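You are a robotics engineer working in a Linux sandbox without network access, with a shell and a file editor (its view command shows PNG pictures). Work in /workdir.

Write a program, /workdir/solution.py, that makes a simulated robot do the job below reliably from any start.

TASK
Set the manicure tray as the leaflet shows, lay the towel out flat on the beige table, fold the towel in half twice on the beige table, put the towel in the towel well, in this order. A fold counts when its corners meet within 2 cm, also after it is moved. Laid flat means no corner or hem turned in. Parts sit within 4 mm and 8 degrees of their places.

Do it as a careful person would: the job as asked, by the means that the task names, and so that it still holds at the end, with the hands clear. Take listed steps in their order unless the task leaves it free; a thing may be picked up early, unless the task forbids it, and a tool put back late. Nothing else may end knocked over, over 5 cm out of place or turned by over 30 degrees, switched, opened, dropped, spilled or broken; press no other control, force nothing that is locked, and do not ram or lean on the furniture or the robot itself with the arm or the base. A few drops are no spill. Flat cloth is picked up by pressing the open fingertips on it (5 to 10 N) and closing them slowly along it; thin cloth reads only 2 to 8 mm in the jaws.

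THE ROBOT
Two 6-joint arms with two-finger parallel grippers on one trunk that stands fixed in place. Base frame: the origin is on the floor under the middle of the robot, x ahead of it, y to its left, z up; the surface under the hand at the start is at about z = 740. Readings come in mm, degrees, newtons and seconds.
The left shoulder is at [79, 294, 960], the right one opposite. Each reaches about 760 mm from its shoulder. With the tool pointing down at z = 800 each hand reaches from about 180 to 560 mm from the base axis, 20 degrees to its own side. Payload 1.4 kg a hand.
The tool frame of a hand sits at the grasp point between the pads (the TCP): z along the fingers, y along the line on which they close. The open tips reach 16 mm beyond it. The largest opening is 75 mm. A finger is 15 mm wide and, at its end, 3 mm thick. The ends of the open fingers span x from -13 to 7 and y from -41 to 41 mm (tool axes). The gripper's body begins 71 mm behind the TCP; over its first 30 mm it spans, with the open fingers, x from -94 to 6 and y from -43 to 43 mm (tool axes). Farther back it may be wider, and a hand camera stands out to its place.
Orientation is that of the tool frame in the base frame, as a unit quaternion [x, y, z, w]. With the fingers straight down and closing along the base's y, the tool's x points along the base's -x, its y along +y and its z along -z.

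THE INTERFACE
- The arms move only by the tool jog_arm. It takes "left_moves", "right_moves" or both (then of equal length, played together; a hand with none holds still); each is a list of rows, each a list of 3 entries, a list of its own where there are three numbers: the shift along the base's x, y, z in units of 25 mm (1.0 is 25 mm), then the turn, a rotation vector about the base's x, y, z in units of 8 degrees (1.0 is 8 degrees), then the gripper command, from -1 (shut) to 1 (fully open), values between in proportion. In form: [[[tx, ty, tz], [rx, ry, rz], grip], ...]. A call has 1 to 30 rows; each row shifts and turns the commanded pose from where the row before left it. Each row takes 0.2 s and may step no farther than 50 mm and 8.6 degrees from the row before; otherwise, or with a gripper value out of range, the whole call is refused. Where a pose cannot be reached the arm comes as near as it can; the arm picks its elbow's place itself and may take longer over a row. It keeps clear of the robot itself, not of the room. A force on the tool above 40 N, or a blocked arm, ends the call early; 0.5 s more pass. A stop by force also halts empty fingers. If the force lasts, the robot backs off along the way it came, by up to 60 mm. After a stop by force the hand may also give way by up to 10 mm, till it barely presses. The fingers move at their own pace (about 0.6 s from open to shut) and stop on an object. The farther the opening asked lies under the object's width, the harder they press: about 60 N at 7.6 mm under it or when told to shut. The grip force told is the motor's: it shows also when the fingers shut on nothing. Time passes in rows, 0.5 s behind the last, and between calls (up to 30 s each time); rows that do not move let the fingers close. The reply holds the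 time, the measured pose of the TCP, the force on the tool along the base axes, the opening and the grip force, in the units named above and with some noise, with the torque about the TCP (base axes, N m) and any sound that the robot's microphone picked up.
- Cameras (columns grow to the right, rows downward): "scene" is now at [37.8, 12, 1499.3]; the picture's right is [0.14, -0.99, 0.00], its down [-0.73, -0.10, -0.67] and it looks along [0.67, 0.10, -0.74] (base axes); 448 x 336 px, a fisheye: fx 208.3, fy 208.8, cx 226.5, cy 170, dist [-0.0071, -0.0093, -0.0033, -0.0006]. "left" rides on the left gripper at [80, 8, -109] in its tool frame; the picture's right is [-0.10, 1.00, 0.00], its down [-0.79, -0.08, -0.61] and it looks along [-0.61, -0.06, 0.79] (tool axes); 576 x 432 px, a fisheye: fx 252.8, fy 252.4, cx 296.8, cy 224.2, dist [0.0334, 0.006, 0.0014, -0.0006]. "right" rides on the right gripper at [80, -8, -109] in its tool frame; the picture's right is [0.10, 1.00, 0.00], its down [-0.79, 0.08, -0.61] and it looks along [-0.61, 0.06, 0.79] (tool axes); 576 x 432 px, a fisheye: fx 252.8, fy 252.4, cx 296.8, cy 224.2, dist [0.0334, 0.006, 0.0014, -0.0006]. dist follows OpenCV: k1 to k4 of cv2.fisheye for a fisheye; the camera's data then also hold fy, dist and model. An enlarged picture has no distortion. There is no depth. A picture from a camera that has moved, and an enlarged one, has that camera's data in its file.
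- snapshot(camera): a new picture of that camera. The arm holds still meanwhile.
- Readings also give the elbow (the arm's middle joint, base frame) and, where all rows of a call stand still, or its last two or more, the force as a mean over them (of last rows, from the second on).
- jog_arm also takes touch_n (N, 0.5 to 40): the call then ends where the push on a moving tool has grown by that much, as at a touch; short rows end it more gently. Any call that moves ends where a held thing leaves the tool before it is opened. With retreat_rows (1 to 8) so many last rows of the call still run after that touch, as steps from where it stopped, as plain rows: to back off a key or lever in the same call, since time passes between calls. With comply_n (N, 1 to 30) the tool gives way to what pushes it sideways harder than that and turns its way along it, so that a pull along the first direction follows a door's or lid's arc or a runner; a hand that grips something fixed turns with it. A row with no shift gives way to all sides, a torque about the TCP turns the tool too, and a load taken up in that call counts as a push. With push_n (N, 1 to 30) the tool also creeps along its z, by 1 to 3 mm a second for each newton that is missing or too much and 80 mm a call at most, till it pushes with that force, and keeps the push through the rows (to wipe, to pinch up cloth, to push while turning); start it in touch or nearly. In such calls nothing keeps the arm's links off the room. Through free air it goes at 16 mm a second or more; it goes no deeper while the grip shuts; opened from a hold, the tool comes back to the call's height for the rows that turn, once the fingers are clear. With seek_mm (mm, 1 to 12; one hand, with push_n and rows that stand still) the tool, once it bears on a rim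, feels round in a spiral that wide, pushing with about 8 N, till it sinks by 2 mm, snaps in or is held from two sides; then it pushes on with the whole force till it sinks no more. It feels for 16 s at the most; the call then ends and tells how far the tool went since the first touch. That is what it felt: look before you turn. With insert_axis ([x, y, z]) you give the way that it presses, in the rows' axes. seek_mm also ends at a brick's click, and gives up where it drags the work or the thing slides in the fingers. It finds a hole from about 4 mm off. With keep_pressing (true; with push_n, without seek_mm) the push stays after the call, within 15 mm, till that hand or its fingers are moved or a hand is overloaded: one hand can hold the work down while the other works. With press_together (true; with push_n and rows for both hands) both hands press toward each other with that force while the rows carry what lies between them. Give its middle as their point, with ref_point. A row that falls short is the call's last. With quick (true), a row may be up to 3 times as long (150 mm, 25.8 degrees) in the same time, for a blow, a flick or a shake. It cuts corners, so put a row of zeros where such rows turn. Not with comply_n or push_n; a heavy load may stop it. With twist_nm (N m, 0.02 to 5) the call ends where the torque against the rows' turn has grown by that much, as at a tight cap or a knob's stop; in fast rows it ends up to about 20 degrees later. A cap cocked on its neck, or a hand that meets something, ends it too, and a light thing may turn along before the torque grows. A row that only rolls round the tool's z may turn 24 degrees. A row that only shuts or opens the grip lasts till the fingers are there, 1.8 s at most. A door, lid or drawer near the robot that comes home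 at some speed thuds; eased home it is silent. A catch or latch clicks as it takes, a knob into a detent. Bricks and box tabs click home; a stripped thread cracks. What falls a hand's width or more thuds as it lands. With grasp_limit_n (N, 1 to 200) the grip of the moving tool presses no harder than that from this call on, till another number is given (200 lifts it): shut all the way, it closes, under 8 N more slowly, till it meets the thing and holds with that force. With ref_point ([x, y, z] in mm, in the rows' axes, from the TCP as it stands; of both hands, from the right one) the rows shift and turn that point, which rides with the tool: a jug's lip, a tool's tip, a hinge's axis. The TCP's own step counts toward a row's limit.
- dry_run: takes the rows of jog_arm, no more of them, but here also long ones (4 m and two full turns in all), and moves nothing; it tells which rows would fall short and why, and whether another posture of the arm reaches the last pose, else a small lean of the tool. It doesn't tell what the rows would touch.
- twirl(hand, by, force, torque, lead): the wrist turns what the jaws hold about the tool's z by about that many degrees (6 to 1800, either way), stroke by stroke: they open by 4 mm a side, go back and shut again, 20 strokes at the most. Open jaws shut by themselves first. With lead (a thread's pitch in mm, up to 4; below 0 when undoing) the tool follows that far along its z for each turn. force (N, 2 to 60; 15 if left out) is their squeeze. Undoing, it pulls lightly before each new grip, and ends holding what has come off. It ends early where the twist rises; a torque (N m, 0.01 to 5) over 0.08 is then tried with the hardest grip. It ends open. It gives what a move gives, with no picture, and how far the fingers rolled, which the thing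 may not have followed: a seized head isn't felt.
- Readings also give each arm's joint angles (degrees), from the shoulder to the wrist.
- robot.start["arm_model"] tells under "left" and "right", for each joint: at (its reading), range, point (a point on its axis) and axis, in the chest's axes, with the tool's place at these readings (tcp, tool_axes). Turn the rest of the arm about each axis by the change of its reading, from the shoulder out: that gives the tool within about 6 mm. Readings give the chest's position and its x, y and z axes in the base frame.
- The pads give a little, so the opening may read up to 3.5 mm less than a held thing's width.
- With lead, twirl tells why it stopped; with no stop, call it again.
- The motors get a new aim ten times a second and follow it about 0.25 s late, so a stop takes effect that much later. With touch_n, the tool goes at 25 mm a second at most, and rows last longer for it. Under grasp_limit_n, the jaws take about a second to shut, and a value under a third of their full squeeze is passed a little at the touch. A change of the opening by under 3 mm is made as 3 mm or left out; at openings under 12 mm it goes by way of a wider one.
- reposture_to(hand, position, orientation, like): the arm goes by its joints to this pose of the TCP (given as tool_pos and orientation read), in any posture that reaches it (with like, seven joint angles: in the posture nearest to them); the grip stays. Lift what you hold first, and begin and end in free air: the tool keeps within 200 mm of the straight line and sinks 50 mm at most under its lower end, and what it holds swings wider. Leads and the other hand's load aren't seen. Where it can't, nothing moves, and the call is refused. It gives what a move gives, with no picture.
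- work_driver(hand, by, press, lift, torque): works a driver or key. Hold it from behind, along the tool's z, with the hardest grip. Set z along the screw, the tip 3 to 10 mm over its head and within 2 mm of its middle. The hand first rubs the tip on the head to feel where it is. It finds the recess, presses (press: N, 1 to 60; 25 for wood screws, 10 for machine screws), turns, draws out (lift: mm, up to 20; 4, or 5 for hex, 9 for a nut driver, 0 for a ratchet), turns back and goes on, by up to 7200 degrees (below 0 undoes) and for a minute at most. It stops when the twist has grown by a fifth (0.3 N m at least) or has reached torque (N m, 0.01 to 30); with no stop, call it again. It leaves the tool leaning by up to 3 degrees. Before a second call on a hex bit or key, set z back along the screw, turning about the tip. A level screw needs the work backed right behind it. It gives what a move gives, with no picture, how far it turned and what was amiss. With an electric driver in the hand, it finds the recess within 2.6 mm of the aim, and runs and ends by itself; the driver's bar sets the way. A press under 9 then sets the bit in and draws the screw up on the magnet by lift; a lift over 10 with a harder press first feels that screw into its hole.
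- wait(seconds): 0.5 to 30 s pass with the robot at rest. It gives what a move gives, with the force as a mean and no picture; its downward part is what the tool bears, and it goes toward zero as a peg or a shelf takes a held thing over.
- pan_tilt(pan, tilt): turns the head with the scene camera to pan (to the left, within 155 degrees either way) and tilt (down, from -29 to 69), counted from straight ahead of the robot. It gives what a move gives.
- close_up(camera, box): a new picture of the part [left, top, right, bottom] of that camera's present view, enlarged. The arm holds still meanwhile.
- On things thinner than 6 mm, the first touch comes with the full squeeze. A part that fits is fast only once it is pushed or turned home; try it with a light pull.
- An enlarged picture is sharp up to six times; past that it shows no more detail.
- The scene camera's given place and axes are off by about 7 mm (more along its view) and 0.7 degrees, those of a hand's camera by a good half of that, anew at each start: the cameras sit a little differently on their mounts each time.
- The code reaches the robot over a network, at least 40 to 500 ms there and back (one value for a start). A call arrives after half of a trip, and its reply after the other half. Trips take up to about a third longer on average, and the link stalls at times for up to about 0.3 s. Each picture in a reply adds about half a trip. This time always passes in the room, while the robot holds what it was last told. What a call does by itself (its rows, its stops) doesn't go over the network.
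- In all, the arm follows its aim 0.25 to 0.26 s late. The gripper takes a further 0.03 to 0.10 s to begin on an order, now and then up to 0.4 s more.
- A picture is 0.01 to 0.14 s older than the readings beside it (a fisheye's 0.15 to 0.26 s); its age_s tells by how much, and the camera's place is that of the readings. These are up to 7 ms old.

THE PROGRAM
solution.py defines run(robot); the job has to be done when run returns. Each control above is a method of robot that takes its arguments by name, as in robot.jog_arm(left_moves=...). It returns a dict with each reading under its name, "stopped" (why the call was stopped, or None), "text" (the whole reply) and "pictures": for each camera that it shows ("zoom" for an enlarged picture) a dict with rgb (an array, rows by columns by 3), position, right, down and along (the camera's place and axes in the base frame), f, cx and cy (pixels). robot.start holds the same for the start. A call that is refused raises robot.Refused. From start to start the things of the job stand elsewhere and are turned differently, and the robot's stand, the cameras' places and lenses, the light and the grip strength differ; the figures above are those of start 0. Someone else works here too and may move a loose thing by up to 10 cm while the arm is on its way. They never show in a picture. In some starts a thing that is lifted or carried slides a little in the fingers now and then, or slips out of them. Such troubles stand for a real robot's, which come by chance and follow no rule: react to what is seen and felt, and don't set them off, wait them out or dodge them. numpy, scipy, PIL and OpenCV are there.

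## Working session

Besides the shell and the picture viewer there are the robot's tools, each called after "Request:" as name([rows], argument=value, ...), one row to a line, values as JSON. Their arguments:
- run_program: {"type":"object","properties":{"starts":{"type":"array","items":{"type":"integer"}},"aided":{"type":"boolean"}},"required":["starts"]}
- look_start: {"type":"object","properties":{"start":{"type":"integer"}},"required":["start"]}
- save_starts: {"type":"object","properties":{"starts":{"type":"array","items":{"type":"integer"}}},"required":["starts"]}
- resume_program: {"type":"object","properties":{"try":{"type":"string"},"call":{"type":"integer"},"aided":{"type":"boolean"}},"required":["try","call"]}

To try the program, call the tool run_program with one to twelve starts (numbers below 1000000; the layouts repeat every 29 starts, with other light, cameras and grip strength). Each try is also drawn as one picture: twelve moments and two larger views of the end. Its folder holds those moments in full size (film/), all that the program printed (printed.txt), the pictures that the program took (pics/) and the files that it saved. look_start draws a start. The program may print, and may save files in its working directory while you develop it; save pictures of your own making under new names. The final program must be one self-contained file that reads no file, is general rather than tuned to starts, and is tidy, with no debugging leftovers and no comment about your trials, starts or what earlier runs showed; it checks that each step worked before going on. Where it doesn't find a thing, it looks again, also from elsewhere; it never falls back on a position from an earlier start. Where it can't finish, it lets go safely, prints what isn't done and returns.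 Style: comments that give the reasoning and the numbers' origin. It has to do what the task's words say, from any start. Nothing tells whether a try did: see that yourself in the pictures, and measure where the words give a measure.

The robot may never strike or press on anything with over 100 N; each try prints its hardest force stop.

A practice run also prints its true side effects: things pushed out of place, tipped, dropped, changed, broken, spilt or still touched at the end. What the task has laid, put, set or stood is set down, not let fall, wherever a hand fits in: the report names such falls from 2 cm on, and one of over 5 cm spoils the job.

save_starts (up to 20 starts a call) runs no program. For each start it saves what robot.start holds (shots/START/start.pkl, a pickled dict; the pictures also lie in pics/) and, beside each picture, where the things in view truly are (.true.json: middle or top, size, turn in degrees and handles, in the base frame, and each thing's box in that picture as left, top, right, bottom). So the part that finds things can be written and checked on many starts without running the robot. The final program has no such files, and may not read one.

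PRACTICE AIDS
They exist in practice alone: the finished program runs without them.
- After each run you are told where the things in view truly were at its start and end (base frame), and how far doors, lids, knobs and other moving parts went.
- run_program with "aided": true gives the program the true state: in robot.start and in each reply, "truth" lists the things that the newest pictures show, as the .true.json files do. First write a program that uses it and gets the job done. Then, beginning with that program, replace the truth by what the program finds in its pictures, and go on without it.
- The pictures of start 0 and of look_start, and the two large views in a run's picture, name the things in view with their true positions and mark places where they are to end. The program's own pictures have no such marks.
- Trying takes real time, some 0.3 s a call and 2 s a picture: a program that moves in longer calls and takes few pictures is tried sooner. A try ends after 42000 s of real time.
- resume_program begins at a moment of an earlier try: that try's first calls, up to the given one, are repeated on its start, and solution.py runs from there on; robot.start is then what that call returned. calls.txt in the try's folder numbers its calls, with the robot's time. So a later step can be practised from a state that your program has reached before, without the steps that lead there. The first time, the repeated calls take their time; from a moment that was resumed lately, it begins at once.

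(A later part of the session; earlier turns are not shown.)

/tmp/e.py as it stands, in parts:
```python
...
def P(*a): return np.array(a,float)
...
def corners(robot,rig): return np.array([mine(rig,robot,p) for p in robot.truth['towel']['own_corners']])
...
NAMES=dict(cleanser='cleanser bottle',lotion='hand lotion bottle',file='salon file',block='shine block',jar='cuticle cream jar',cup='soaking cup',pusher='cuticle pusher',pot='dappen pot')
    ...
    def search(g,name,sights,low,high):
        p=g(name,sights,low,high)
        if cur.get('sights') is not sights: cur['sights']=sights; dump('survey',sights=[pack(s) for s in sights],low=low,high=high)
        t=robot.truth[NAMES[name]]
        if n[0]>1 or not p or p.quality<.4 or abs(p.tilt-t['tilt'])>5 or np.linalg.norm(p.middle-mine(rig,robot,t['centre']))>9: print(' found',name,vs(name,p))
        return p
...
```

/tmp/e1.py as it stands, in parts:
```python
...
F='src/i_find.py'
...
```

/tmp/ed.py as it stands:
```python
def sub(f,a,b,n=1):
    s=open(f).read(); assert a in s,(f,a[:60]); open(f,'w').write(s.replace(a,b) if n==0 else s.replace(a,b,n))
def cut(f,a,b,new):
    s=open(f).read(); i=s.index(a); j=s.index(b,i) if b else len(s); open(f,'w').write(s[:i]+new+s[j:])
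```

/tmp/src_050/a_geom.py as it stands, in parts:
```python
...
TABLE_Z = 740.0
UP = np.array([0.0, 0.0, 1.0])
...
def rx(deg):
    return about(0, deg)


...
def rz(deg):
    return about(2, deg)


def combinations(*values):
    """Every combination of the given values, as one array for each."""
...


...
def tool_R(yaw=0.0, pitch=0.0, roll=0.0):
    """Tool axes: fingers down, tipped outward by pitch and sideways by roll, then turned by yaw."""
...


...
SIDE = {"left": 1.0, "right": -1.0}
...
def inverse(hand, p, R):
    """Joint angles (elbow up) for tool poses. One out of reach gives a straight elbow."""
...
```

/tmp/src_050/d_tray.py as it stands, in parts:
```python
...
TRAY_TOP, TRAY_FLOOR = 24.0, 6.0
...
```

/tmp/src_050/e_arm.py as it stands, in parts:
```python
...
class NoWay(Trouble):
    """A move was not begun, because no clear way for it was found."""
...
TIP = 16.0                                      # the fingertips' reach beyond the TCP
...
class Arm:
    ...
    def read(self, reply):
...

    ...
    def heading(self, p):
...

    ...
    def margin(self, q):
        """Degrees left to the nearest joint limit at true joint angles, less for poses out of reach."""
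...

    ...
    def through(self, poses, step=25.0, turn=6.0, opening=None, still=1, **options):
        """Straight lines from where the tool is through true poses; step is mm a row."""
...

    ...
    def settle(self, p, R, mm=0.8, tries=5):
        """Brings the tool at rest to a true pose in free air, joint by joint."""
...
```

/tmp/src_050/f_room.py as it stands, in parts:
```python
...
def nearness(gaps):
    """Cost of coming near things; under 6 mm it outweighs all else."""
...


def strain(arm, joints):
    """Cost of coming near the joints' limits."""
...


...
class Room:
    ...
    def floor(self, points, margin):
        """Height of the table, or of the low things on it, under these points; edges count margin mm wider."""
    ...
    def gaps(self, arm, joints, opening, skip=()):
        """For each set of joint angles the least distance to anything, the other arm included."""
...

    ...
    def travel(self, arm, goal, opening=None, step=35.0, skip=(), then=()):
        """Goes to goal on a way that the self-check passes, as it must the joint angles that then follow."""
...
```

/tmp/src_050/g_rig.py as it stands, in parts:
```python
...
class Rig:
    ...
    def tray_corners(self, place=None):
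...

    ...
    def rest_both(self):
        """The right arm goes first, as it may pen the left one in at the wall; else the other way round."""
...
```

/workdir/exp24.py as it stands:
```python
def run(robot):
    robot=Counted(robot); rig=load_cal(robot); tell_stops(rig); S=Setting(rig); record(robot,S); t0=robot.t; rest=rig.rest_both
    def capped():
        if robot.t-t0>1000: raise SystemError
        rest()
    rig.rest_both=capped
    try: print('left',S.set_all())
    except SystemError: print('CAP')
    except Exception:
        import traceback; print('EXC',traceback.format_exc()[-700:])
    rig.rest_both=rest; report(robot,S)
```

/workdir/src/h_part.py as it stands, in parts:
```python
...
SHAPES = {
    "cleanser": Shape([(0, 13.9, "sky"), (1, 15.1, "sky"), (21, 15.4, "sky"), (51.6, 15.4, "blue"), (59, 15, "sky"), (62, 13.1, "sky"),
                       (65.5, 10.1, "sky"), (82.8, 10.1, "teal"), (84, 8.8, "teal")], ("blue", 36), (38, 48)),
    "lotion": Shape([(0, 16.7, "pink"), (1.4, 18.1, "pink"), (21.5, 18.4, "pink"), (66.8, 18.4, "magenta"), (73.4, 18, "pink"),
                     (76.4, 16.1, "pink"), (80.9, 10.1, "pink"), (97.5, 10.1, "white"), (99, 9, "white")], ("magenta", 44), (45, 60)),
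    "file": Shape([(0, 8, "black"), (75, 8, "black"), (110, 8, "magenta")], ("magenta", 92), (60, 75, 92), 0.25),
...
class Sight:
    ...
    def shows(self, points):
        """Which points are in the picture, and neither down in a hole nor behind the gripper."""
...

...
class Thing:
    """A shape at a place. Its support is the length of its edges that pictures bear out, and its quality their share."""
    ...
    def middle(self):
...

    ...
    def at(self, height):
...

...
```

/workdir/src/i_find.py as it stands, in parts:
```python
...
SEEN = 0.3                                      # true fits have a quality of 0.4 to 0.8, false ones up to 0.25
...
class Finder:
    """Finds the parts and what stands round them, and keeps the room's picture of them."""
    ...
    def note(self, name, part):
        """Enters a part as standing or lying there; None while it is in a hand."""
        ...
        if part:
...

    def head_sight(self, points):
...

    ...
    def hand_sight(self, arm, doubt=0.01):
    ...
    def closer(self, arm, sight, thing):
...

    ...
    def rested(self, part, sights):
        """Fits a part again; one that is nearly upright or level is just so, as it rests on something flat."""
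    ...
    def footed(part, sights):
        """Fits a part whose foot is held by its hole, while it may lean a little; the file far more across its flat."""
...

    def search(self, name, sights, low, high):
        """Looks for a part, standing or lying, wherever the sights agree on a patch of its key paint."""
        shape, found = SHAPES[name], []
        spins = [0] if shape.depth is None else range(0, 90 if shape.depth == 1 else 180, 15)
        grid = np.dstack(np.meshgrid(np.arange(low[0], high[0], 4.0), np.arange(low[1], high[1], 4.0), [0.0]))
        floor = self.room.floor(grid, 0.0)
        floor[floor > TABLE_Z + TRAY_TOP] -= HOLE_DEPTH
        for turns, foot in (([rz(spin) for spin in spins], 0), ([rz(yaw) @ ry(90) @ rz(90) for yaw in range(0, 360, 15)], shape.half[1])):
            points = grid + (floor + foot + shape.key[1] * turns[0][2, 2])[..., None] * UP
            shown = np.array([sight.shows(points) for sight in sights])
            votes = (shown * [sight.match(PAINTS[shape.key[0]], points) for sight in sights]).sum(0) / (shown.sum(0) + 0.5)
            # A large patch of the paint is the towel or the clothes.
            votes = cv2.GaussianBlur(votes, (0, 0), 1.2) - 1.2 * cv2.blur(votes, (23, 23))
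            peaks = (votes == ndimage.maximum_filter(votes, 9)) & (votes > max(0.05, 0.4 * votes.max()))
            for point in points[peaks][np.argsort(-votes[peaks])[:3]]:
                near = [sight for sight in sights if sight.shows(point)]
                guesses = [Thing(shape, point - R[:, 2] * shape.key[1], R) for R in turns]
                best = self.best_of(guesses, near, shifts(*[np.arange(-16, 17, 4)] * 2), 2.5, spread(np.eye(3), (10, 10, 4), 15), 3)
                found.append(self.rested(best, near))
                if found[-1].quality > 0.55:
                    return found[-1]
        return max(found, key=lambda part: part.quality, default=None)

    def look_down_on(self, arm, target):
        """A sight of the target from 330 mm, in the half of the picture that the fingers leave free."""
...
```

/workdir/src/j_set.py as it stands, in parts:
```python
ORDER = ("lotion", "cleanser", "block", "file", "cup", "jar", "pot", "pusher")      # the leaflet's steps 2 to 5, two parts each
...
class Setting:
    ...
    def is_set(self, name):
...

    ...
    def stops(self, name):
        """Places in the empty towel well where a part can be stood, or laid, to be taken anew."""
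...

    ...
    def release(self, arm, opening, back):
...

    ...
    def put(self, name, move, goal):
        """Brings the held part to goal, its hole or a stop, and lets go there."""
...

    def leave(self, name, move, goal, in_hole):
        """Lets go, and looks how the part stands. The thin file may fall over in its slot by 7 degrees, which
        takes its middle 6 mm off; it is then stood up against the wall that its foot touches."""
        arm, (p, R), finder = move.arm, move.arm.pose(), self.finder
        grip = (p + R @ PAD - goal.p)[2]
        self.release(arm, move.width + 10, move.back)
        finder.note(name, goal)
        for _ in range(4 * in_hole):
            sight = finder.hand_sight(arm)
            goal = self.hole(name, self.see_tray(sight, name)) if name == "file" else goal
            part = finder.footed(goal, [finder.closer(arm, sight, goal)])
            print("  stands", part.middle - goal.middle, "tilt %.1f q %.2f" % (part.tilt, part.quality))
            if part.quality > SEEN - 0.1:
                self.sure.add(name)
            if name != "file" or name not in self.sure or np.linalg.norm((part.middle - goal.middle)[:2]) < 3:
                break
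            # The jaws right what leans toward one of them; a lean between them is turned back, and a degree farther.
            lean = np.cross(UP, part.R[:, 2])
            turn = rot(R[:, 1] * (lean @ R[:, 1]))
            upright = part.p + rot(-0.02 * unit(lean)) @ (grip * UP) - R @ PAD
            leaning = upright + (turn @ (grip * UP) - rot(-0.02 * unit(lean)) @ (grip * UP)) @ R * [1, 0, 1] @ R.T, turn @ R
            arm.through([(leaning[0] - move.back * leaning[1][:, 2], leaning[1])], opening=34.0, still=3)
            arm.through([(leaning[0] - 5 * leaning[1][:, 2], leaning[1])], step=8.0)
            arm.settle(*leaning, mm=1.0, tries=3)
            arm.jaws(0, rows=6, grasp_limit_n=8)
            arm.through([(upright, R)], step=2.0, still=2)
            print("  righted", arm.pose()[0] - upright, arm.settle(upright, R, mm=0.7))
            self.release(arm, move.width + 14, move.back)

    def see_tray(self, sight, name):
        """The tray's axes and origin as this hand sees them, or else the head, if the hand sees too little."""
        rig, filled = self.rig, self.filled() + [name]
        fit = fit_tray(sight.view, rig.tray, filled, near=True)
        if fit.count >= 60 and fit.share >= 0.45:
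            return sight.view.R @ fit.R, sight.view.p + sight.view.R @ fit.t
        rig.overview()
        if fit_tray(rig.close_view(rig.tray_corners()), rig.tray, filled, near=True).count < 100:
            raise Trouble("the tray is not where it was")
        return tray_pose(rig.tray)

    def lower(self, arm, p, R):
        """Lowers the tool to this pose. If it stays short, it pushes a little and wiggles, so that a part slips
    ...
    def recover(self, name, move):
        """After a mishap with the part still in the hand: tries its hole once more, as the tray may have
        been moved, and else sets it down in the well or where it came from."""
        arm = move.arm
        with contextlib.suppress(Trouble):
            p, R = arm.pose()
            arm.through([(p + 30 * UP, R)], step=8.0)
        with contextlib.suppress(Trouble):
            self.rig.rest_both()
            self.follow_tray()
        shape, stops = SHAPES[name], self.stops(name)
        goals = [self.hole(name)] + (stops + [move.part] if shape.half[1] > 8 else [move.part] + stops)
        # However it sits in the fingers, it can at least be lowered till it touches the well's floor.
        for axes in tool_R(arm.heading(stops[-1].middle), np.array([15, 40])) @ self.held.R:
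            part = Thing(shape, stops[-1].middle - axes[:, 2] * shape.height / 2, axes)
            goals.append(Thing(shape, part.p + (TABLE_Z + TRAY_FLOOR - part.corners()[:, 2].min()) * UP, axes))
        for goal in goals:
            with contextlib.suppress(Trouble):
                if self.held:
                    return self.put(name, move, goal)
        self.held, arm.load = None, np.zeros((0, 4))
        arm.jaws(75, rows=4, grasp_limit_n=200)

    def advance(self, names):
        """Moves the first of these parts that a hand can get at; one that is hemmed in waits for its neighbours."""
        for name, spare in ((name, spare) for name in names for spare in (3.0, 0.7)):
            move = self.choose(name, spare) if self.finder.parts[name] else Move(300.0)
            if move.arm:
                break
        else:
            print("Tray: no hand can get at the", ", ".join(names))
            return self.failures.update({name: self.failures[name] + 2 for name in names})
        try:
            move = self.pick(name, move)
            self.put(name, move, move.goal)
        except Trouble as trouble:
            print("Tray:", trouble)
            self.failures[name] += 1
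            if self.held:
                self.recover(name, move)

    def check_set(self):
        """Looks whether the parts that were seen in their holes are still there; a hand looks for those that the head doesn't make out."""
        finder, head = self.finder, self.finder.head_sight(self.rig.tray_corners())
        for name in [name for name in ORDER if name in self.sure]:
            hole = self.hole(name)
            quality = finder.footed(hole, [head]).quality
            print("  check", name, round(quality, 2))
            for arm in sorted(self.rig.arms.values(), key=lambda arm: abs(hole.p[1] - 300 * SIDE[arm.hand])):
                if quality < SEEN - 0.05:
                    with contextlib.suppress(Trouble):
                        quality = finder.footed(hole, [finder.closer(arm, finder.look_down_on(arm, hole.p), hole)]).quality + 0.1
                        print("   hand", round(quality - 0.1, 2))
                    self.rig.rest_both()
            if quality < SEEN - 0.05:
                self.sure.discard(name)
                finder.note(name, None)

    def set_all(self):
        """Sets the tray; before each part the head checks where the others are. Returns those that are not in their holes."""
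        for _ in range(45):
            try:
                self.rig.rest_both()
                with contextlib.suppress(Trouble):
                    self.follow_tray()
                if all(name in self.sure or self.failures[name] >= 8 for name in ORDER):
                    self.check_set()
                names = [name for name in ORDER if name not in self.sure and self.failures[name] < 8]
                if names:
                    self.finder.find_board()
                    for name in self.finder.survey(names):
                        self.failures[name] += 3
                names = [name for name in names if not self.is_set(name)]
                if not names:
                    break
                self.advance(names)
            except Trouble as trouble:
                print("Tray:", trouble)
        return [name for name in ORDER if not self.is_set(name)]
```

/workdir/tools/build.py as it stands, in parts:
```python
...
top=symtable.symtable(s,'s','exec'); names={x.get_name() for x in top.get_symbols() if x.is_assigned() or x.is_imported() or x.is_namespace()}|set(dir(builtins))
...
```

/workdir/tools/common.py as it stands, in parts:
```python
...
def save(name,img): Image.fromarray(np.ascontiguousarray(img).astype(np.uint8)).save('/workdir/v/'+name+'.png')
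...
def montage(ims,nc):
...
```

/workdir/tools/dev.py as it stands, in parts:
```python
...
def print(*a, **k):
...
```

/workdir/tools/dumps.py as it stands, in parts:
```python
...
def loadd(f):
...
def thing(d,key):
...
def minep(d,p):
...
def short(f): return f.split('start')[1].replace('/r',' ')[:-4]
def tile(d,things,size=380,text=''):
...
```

```bash
cd /workdir && cat > /tmp/r6.py <<'E'
exec(open('/workdir/tools/dumps.py').read())
np.set_printoptions(precision=1,suppress=True)
class Rg: pass
ims=[]
for f in sorted(glob.glob('runs/05*_start*/r*_pick_*.pkl')+glob.glob('runs/04[6-9]_start*/r*_pick_*.pkl')):
    d=pickle.load(open(f,'rb'))
    if not d['found'] or abs(d['found'][1][2,2])>.7: continue
    d=loadd(f); rg=Rg(); rg.room=d['room']; F=Finder(rg); t=thing(d,'found')
    if d['truth'][NAMES[d['name']]]['centre'][2]<0: continue
    a=F.rested(t,[d['S']]); b=F.rested(Thing(t.shape,t.at(t.shape.height),t.R@rx(180)),[d['S']]); b=F.rested(b,[d['S']])
    print(short(f),'kept %.2f/%.0f flipped %.2f/%.0f'%(a.quality,a.support,b.quality,b.support))
    if d['name'] in('cup','pot'): ims.append(tile(d,[(a,(255,255,0)),(b,(0,255,0))],300))
d=loadd('runs/052_start6/r018_survey.pkl'); rg=Rg(); rg.room=d['room']; F=Finder(rg); t=F.search('cup',d['SS'],d['low'],d['high']); near=[s for s in d['SS'] if s.shows(t.middle)]
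b=F.rested(Thing(t.shape,t.at(t.shape.height),t.R@rx(180)),near); print(t.quality,t.support,b.quality,b.support,len(near))
save('m',montage(ims[:15],5))
E
python /tmp/r6.py
```

```text
0 002_pick_lotion kept 0.45/149 flipped 0.14/45
0 003_pick_lotion kept 0.51/165 flipped 0.33/112
0 004_pick_lotion kept 0.47/155 flipped 0.16/52
0 005_pick_lotion kept 0.50/166 flipped 0.14/47
0 006_pick_lotion kept 0.46/151 flipped 0.16/51
0 007_pick_lotion kept 0.52/166 flipped 0.24/81
16 040_pick_pot kept 0.54/123 flipped 0.37/42
19 039_pick_cup kept 0.62/131 flipped 0.50/129
2 040_pick_file kept 0.49/61 flipped 0.22/29
25 026_pick_file kept 0.70/170 flipped 0.28/67
5 041_pick_jar kept 0.67/164 flipped 0.14/29
7 007_pick_cleanser kept 0.74/208 flipped 0.18/52
7 008_pick_cleanser kept 0.73/206 flipped 0.20/57
0 002_pick_lotion kept 0.43/133 flipped 0.31/104
0 004_pick_lotion kept 0.43/135 flipped 0.32/106
0 006_pick_lotion kept 0.44/138 flipped 0.32/108
0 008_pick_lotion kept 0.43/134 flipped 0.31/104
0 010_pick_lotion kept 0.44/138 flipped 0.33/110
0 012_pick_lotion kept 0.45/140 flipped 0.33/109
0 014_pick_lotion kept 0.44/139 flipped 0.33/110
0 016_pick_lotion kept 0.50/157 flipped 0.35/116
1 002_pick_lotion kept 0.45/142 flipped 0.30/102
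1 004_pick_lotion kept 0.42/123 flipped 0.29/96
1 006_pick_lotion kept 0.45/151 flipped 0.27/86
1 009_pick_lotion kept 0.56/182 flipped 0.31/101
1 010_pick_lotion kept 0.44/135 flipped 0.32/79
10 005_pick_cleanser kept 0.71/202 flipped 0.40/117
10 007_pick_cleanser kept 0.69/198 flipped 0.40/119
10 009_pick_cleanser kept 0.69/197 flipped 0.40/119
10 011_pick_cleanser kept 0.68/192 flipped 0.40/119
10 013_pick_cleanser kept 0.68/192 flipped 0.40/119
10 015_pick_cleanser kept 0.64/180 flipped 0.43/127
10 017_pick_cleanser kept 0.68/194 flipped 0.41/119
10 019_pick_cleanser kept 0.57/150 flipped 0.34/94
16 005_pick_cleanser kept 0.64/165 flipped 0.36/99
16 007_pick_cleanser kept 0.65/169 flipped 0.35/99
16 009_pick_cleanser kept 0.66/171 flipped 0.36/100
16 011_pick_cleanser kept 0.65/186 flipped 0.39/114
16 013_pick_cleanser kept 0.69/193 flipped 0.40/117
16 015_pick_cleanser kept 0.68/191 flipped 0.40/116
16 017_pick_cleanser kept 0.65/170 flipped 0.36/101
16 019_pick_cleanser kept 0.65/170 flipped 0.36/101
20 009_pick_lotion kept 0.56/185 flipped 0.32/105
20 035_pick_block kept 0.61/67 flipped 0.61/68
20 040_pick_block kept 0.73/150 flipped 0.73/150
23 016_pick_cleanser kept 0.75/214 flipped 0.15/43
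23 018_pick_cleanser kept 0.75/214 flipped 0.16/45
23 038_pick_block kept 0.79/163 flipped 0.79/163
25 013_pick_block kept 0.75/156 flipped 0.75/156
25 027_pick_block kept 0.60/88 flipped 0.60/88
25 036_pick_file kept 0.73/178 flipped 0.29/71
25 039_pick_file kept 0.73/181 flipped 0.29/72
25 040_pick_file kept 0.74/183 flipped 0.30/73
25 043_pick_file kept 0.75/173 flipped 0.29/68
27 024_pick_cleanser kept 0.68/195 flipped 0.32/85
27 026_pick_cleanser kept 0.67/173 flipped 0.38/105
27 028_pick_cleanser kept 0.65/169 flipped 0.39/108
27 030_pick_cleanser kept 0.66/171 flipped 0.38/106
27 032_pick_cleanser kept 0.70/198 flipped 0.33/88
27 034_pick_cleanser kept 0.70/199 flipped 0.33/87
27 036_pick_cleanser kept 0.70/200 flipped 0.34/89
27 038_pick_cleanser kept 0.67/174 flipped 0.38/106
7 023_pick_cleanser kept 0.73/207 flipped 0.15/44
0 002_pick_lotion kept 0.43/132 flipped 0.31/103
0 006_pick_lotion kept 0.54/176 flipped 0.31/102
0 007_pick_lotion kept 0.55/165 flipped 0.38/92
1 002_pick_lotion kept 0.46/143 flipped 0.30/103
1 006_pick_lotion kept 0.57/184 flipped 0.33/107
1 007_pick_lotion kept 0.49/153 flipped 0.28/80
1 044_pick_file kept 0.70/167 flipped 0.30/72
1 050_pick_file kept 0.57/141 flipped 0.29/71
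10 008_pick_cleanser kept 0.70/201 flipped 0.40/117
10 014_pick_cleanser kept 0.67/174 flipped 0.38/85
13 041_pick_file kept 0.80/174 flipped 0.31/67
13 045_pick_file kept 0.48/63 flipped 0.17/23
13 046_pick_file kept 0.69/171 flipped 0.32/80
13 050_pick_file kept 0.46/61 flipped 0.17/22
16 006_pick_cleanser kept 0.64/167 flipped 0.35/97
16 010_pick_cleanser kept 0.68/191 flipped 0.13/37
20 016_pick_block kept 0.66/92 flipped 0.66/92
20 017_pick_block kept 0.45/63 flipped 0.45/63
25 015_pick_block kept 0.68/144 flipped 0.68/144
25 016_pick_block kept 0.76/157 flipped 0.76/157
25 025_pick_file kept 0.72/176 flipped 0.29/71
25 026_pick_file kept 0.74/184 flipped 0.30/74
25 027_pick_file kept 0.75/185 flipped 0.30/74
25 031_pick_file kept 0.73/179 flipped 0.29/71
25 032_pick_file kept 0.74/179 flipped 0.30/73
25 036_pick_file kept 0.73/179 flipped 0.30/73
25 037_pick_file kept 0.75/186 flipped 0.30/75
25 041_pick_file kept 0.76/186 flipped 0.31/76
25 042_pick_file kept 0.76/187 flipped 0.31/76
27 016_pick_cleanser kept 0.68/195 flipped 0.32/86
3 038_pick_pot kept 0.61/130 flipped 0.52/79
3 042_pick_pot kept 0.52/111 flipped 0.52/54
5 030_pick_jar kept 0.70/171 flipped 0.14/30
7 006_pick_cleanser kept 0.74/209 flipped 0.15/43
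7 038_pick_block kept 0.70/108 flipped 0.70/108
0 002_pick_lotion kept 0.43/134 flipped 0.31/104
0 005_pick_lotion kept 0.53/173 flipped 0.30/99
1 002_pick_lotion kept 0.45/141 flipped 0.30/102
1 005_pick_lotion kept 0.56/182 flipped 0.32/103
25 008_pick_block kept 0.73/154 flipped 0.73/154
25 015_pick_file kept 0.73/181 flipped 0.29/73
27 009_pick_cleanser kept 0.70/196 flipped 0.32/84
27 029_pick_pot kept 0.65/145 flipped 0.57/81
27 034_pick_pot kept 0.59/125 flipped 0.51/79
27 037_pick_pot kept 0.59/132 flipped 0.34/38
4 050_pick_file kept 0.70/150 flipped 0.33/69
4 051_pick_file kept 0.79/186 flipped 0.29/68
4 054_pick_file kept 0.50/124 flipped 0.19/48
4 055_pick_file kept 0.51/125 flipped 0.19/46
7 008_pick_cleanser kept 0.73/207 flipped 0.16/44
0 002_pick_lotion kept 0.42/130 flipped 0.31/103
0 005_pick_lotion kept 0.55/179 flipped 0.32/103
3 034_pick_pot kept 0.61/132 flipped 0.52/80
3 037_pick_pot kept 0.56/121 flipped 0.50/53
4 029_pick_file kept 0.66/162 flipped 0.23/57
4 030_pick_file kept 0.70/82 flipped 0.29/34
4 033_pick_file kept 0.50/126 flipped 0.38/94
6 019_pick_cup kept 0.45/153 flipped 0.59/96
0.4405780828233421 400.25579353597243 0.5461010382715419 379.30396905397106 7
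```

View /workdir/v/m.png

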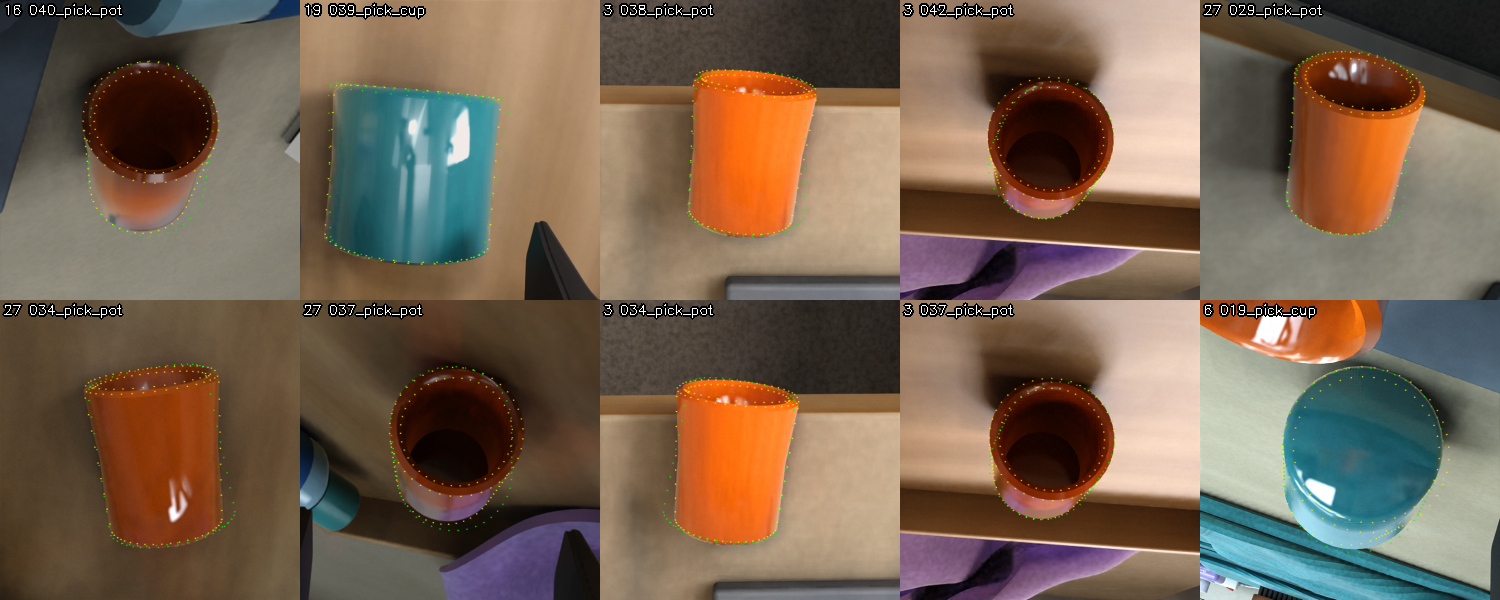

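```bash
cd /workdir && for s in 0 3 4 9 13 15 17 18 22 24 28; do echo "== $s"; awk '/^file/{p=1} /^(cup|jar|pot|pusher) /{p=0} p' runs/052_start$s/log.txt | grep -E "^file|stands|true|righted|Tray|grip" | cut -c1-150; grep "true file" runs/052_start$s/log.txt | tail -1; done
```

```text
== 0
file t 299 call 273 right cost 11 lean 30 width 4/34 
  grip 3.0
   true file [-0.6 -1.1  0. ] 0
  stands [-0.6  0.3 -0.1] tilt 0.5 q 0.49
   true file [-0.6 -1.1  0. ] 0
== 3
file t 247 call 247 right cost 36 lean 30 width 16/34 
  grip 15.4
   true file [ 4.2 -0.4  0. ] 5
  stands [7.2 0.7 0.5] tilt 8.4 q 0.70
Tray: a pose on the way is out of reach
   true file [-1.8 -1.2  0. ] 1
== 4
file t 193 call 184 right cost 43 lean 43 width 4/34 
  grip 3.2
Tray: the file cannot be set down as it is held
file t 395 call 363 right cost 103 lean 62 width 16/26 
Tray: the hand cannot get at the file
file t 411 call 384 right cost 121 lean -45 width 16/26 STOP90
  grip 15.2
file t 461 call 432 right cost 84 lean 62 width 16/34 
  grip 15.2
   true file [ 0.5 -3.8  0. ] 5
  stands [ 2.  -3.3  2.7] tilt 3.4 q 0.50
  grip 15.6
  righted [ 1.2 -1.9  1.5] 0.8143767623001873
   true file [-0.5 -3.8  0. ] 5
  stands [ 0.4 -2.2  1.9] tilt 1.2 q 0.51
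   true file [-1.4  4.2  0. ] 5
== 9
file t 264 call 218 right cost 36 lean 30 width 16/34 
  grip 15.2
   true file [ 0.4 -0.9  0. ] 0
  stands [-0.4 -0.5  0.5] tilt 1.7 q 0.61
   true file [ 0.4 -0.9  0. ] 0
== 13
file t 151 call 133 right cost 33 lean 30 width 16/34 
  grip 15.2
   true file [ 0.1 -0.6  0. ] 0
  stands [-0.6  0.7  0.6] tilt 0.2 q 0.75
  grip 18.6
  grip 18.6
  stands [ 0.2 -0.5 -0.1] tilt 0.2 q 0.81
   true file [ 0.1 -0.6  0. ] 0
== 15
file t 349 call 293 right cost 36 lean 29 width 16/34 
  grip 15.6
   true file [-0.6  0.4  0. ] 1
  stands [ 0.3 -0.2 -0.1] tilt 0.5 q 0.59
   true file [-3.7  1.3  0. ] 5
== 17
file t 303 call 298 right cost 12 lean 31 width 4/34 
  grip 2.9
   true file [-4.6  0.3  0. ] 5
  stands [-4.   1.8 -0.1] tilt 5.7 q 0.50
  grip 3.2
  righted [-1.3  0.4  0.2] 1.2728024491379413
   true file [0.4 0.1 0. ] 0
  stands [ 0.5  0.8 -0.1] tilt 1.1 q 0.57
   true file [0.4 0.1 0. ] 0
== 18
file t 373 call 288 right cost 12 lean 15 width 4/34 
  grip 3.1
   true file [0.4 0.1 0. ] 0
  stands [-0.2  1.  -0. ] tilt 0.8 q 0.64
   true file [0.4 0.1 0. ] 0
== 22
file t 346 call 288 right cost 35 lean 29 width 16/34 
  grip 15.1
   true file [-1.1  0.6  0. ] 1
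  stands [ 0.8  0.3 -0.1] tilt 1.7 q 0.70
   true file [-3.  -0.4  0. ] 5
== 24
file t 360 call 312 right cost 11 lean 30 width 4/34 
  grip 3.0
   true file [1.1 0.3 0. ] 0
  stands [0.2 1.1 0. ] tilt 1.2 q 0.57
   true file [1.1 0.3 0. ] 0
== 28
file t 369 call 297 right cost 11 lean 15 width 4/34 
  grip 2.9
   true file [-0.1  0.4  0. ] 0
  stands [-0.9  0.8 -0. ] tilt 1.0 q 0.53
   true file [-0.1  0.4  0. ] 0
```

```bash
cd /workdir && cat /tmp/ed.py; cat src/a_geom.py | sed -n 1,124p | grep -n "def \|^[A-Z_]* =" ; grep -n "def tool_R" -A8 src/a_geom.py; sed -n 1,30p src/d_tray.py; cp -r src /tmp/src_052
```

```text
def sub(f,a,b,n=1):
    s=open(f).read(); assert a in s,(f,a[:60]); open(f,'w').write(s.replace(a,b) if n==0 else s.replace(a,b,n))
def cut(f,a,b,new):
    s=open(f).read(); i=s.index(a); j=s.index(b,i) if b else len(s); open(f,'w').write(s[:i]+new+s[j:])
12:TABLE_Z = 740.0
13:UP = np.array([0.0, 0.0, 1.0])
14:DOWN_TOOL = np.diag([-1.0, 1.0, -1.0])      # fingers down, closing along the base's y
17:def unit(v):
22:def at(xy, z):
26:def direction(v):
30:def left_of(v):
34:def rot(vec):
39:def rotvec(R):
43:def about(axis, deg):
51:def rx(deg):
55:def ry(deg):
59:def rz(deg):
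63:def combinations(*values):
68:def wrap(deg, period=360.0):
72:def tool_R(yaw=0.0, pitch=0.0, roll=0.0):
79:SIDE = {"left": 1.0, "right": -1.0}
80:UPPER_ARM = 264.0
81:FOREARM = np.array([245.0, 0.0, 60.0])
82:WRIST_DROP = 74.0
83:TCP_FROM_WRIST = np.array([44.0, 0.0, 166.3])
84:JOINT_LOW = np.array([-148.0, -88.0, -88.0, -178.0, -88.0, -118.0])
85:JOINT_HIGH = np.array([148.0, 118.0, 85.0, -2.0, 88.0, 118.0])
88:def forward(hand, q, links=False):
103:def inverse(hand, p, R):
121:def joint_margin(q):
72:def tool_R(yaw=0.0, pitch=0.0, roll=0.0):
73-    """Tool axes: fingers down, tipped outward by pitch and sideways by roll, then turned by yaw."""
74-    return rz(yaw) @ ry(np.negative(pitch)) @ rx(roll) @ DOWN_TOOL
75-
76-
77-# Link lengths and joint ranges are those of robot.start["arm_model"], moved to
78-# the posture in which the upper arm stands upright and the tool points down.
79-SIDE = {"left": 1.0, "right": -1.0}
80-UPPER_ARM = 264.0


# The tray in its own axes (origin on the table under its middle, the holes
# toward +y), measured in rectified close-ups: x, y, half width, half length
# (None for a round hole). Which part goes where is the leaflet's "from above".
TRAY_HALF = np.array([115.0, 155.0])
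TRAY_TOP, TRAY_FLOOR = 24.0, 6.0
HOLE_DEPTH = TRAY_TOP - TRAY_FLOOR
WELL_CENTRE, WELL_HALF = np.array([0.0, -62.0]), np.array([109.0, 87.0])
HOLES = {
    "lotion": (-82.0, 122.0, 19.0, None), "cleanser": (-18.0, 122.0, 16.0, None),
    "block": (38.0, 122.0, 13.7, 13.7), "file": (90.0, 122.0, 9.2, 3.2),
    "cup": (-76.0, 60.0, 24.5, None), "jar": (-10.0, 60.0, 21.0, None),
    "pot": (46.0, 60.0, 14.8, None), "pusher": (94.0, 60.0, 7.0, None)}


def outline(x, y, a, b, gap=4.0):
    """Points on a circle or a rectangle, with their outward directions."""
    if b is None:
        t = np.linspace(0, 2 * np.pi, int(2 * np.pi * a / gap) + 6, endpoint=False)
        n = np.stack([np.cos(t), np.sin(t)], 1)
        return np.array([x, y]) + a * n, n
    pts, out = [], []
    for nx, ny in ((1, 0), (-1, 0), (0, 1), (0, -1)):
        half = b if nx else a
        k = int(2 * half / gap) + 1
        s = (np.arange(k) + 0.5) / k * 2 * (half - 1) - (half - 1)
        pts.append(np.array([x + nx * a, y + ny * b]) + s[:, None] * [abs(ny), abs(nx)])
        out.append(np.tile([nx, ny], (k, 1)))
    return np.vstack(pts), np.vstack(out).astype(float)
```

```bash
cd /workdir && cat > /tmp/e1.py <<'E'
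exec(open('/tmp/ed.py').read())
f='src/j_set.py'
cut(f,"    def leave(self","    def see_tray(self",'''    def leave(self, name, move, goal, in_hole):
        """Lets go, and looks whether the part stands in its hole."""
        arm, finder = move.arm, self.finder
        self.release(arm, move.width + 10, move.back)
        finder.note(name, goal)
        if in_hole and finder.footed(goal, [finder.closer(arm, finder.hand_sight(arm), goal)]).quality > SEEN - 0.1:
            self.sure.add(name)

''')
cut(f,"        shape, stops = SHAPES[name], self.stops(name)\n        goals","    def advance(self",'''        stops = self.stops(name)
        for goal in [self.hole(name)] + (stops + [move.part] if SHAPES[name].half[1] > 8 else [move.part] + stops):
            with contextlib.suppress(Trouble):
                if self.held:
                    return self.put(name, move, goal)
        # However it sits in the fingers, it can at least be lowered till it touches the well's floor.
        for lean in (15, 30, 0, 45):
            with contextlib.suppress(Trouble):
                if self.held:
                    R = tool_R(arm.heading(stops[-1].middle), lean)
                    lowest = (np.vstack([self.held.corners(), [-9, 0, TIP], [6, 0, TIP]]) @ R[2]).min()
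                    p = at(stops[-1].middle - R @ self.held.middle, TABLE_Z + TRAY_FLOOR + 2 - lowest)
                    self.room.travel(arm, arm.inverse(p + 45 * UP, R))
                    self.lower(arm, p, R)
                    self.release(arm, 75.0, 60.0)

''')
cut(f,"    def check_set(self)","    def set_all(self)",'''    def inspect(self, name):
        """A part's hole, and the part fitted in it, as the nearer hand sees them from above."""
        hole, finder = self.hole(name), self.finder
        for arm in sorted(self.rig.arms.values(), key=lambda arm: abs(hole.p[1] - 300 * SIDE[arm.hand])):
            with contextlib.suppress(Trouble):
                self.rig.rest_both()
                sight = finder.look_down_on(arm, hole.p)
                hole = self.hole(name, self.see_tray(sight, name))
                part = finder.footed(hole, [finder.closer(arm, sight, hole)])
                if part.quality > SEEN - 0.15:
                    return hole, part
        return hole, None

    def check_set(self):
        """Looks whether the parts that were seen in their holes are still there; a hand looks for those that the head doesn't make out."""
        head = self.finder.head_sight(self.rig.tray_corners())
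        for name in [name for name in ORDER if name in self.sure]:
            if self.finder.footed(self.hole(name), [head]).quality < SEEN - 0.05 and not self.inspect(name)[1]:
                self.sure.discard(name)
                self.finder.note(name, None)

    def stand_file_up(self):
        """The thin file may fall over in its slot by 5 degrees, which takes its middle 4 mm off; tells whether it stands upright in the end."""
        for count in range(5):
            hole, part = self.inspect("file")
            lean = (part.at(100) - hole.at(100)) @ hole.R[:, 1] if part else 0.0
            print("  lean %.1f" % lean, part and part.quality)
            if abs(lean) < 4.5 or count == 4:
                return bool(part) and abs(lean) < 4.5
            with contextlib.suppress(Trouble):
                self.rig.rest_both()
                self.push_upright(hole, np.sign(lean) * hole.R[:, 1], count)

    def push_upright(self, hole, out, count):
        """Pushes the file back from the side out with a shut fingertip, 10 mm under its top. It then stands if that is within 3 mm of upright."""
        z, u, v = combinations(np.arange(-10, TIP + 1, 2), *[np.linspace(0, 1, 7)] * 2)
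        finger = np.c_[7.5 - u * (15 + 0.8 * (TIP - z)), (2 * v - 1) * (3 + 0.4 * (TIP - z)), z - TIP]
        turn, pitch, roll = combinations(range(-40, 41, 20), range(0, 61, 15), range(-90, 91, 30))
        choices = []
        for arm in self.rig.arms.values():
            R = tool_R(arm.heading(hole.p) + turn, pitch) @ rz(roll)
            own = finger @ np.swapaxes(R, 1, 2)
            reach = np.where((own[..., 2] < 10) & (np.abs(own @ hole.R[:, 0]) < 8), -own @ out, 0).max(1)
            # Its foot stays at the far wall, 0.8 mm off the middle.
            p = hole.at(100) + (reach + 1.2)[:, None] * out - R @ [-1.5, 0, TIP]
            cost = 0.2 * (pitch + np.abs(turn)) + reach + np.random.default_rng(count).uniform(0, 10 * count, len(p))
            for shift in (0 * UP, 20 * out, 20 * out + 40 * UP):
                joints = arm.inverse(p + shift, R)
                cost += strain(arm, joints) + 999 * (arm.margin(joints) < 1) + nearness(self.room.gaps(arm, joints, 0.0, ("file",)))
            choices.append((cost.min(), arm, p[cost.argmin()], R[cost.argmin()]))
        cost, arm, p, R = min(choices, key=lambda choice: choice[0])
        print("  push", arm.hand, cost, R[:, 2], R[:, 1] @ out)
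        if cost > 999:
            raise NoWay("no finger gets at the file")
        self.room.travel(arm, arm.inverse(p + 20 * out + 40 * UP, R), 0.0, then=[arm.inverse(p, R)])
        arm.through([(p + 20 * out, R)], step=8.0)
        arm.settle(p + 18 * out, R, mm=1.2, tries=3)
        arm.through([(p + out, R)], step=1.5)
        arm.settle(p, R, mm=0.8, tries=3)
        arm.through([(p + 4 * out, R)], step=1.0)
        arm.through([(p + 20 * out, R), (p + 20 * out + 40 * UP, R)], step=8.0)

''')
sub(f,'''        return [name for name in ORDER if not self.is_set(name)]''','''        if self.is_set("file"):
            self.stand_file_up()
        return [name for name in ORDER if not self.is_set(name)]''')
sub(f,'''                self.advance(names)
            except Trouble as trouble:
                print("Tray:", trouble)
''','''                self.advance(names)
            except Trouble as trouble:
                print("Tray:", trouble)
            if self.held:
                # Nowhere could it be set down, and from up here it would break.
                break
''')
f='src/i_find.py'
sub(f,'''                found.append(self.rested(best, near))
''','''                best = self.rested(best, near)
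                # Both ends of a cup look much alike, and the scan doesn't tell them apart.
                flipped = self.rested(Thing(shape, best.at(shape.height), best.R @ rx(180)), near)
                found.append(flipped if flipped.quality > (1.0 if best.tilt > 45 else 1.2) * best.quality else best)
''')
E
python /tmp/e1.py; cat > /tmp/fs.py <<'E'
exec(open('/workdir/tools/dumps.py').read())
import multiprocessing
cv2.setNumThreads(1)
class Rg: pass
def one(f):
    d=loadd(f); rg=Rg(); rg.room=d['room']; F=Finder(rg); out=[]
    for n in ORDER:
        t=d['truth'][NAMES[n]]
        if t['centre'][2]<0 or ('r001' not in f and n not in ('cup','pot')): continue
        if not (d['low'][1]<t['centre'][1]<d['high'][1]-20): continue
        p=F.search(n,d['SS'],d['low'],d['high'])
        if not p or abs(p.tilt-t['tilt'])>8 and n!='block' or np.linalg.norm(p.middle-minep(d,t['centre']))>9: out.append((n,p and round(p.tilt),t['tilt'],p and round(p.quality,2)))
    return short(f),out
fs=sorted(glob.glob('runs/052_start*/r001_survey.pkl'))+['runs/052_start6/r018_survey.pkl']
with multiprocessing.Pool(2) as P:
    for r in P.imap(one,fs): print(*r,flush=True)
E
./b.sh exp24.py; time python /tmp/fs.py
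```

```text
0 001_survey []
13 001_survey []
15 001_survey []
17 001_survey []
18 001_survey []
22 001_survey []
24 001_survey []
28 001_survey []
3 001_survey []
4 001_survey []
6 001_survey []
9 001_survey []
6 018_survey []
real	0m37.577s
user	1m9.879s
sys	0m0.820s
```

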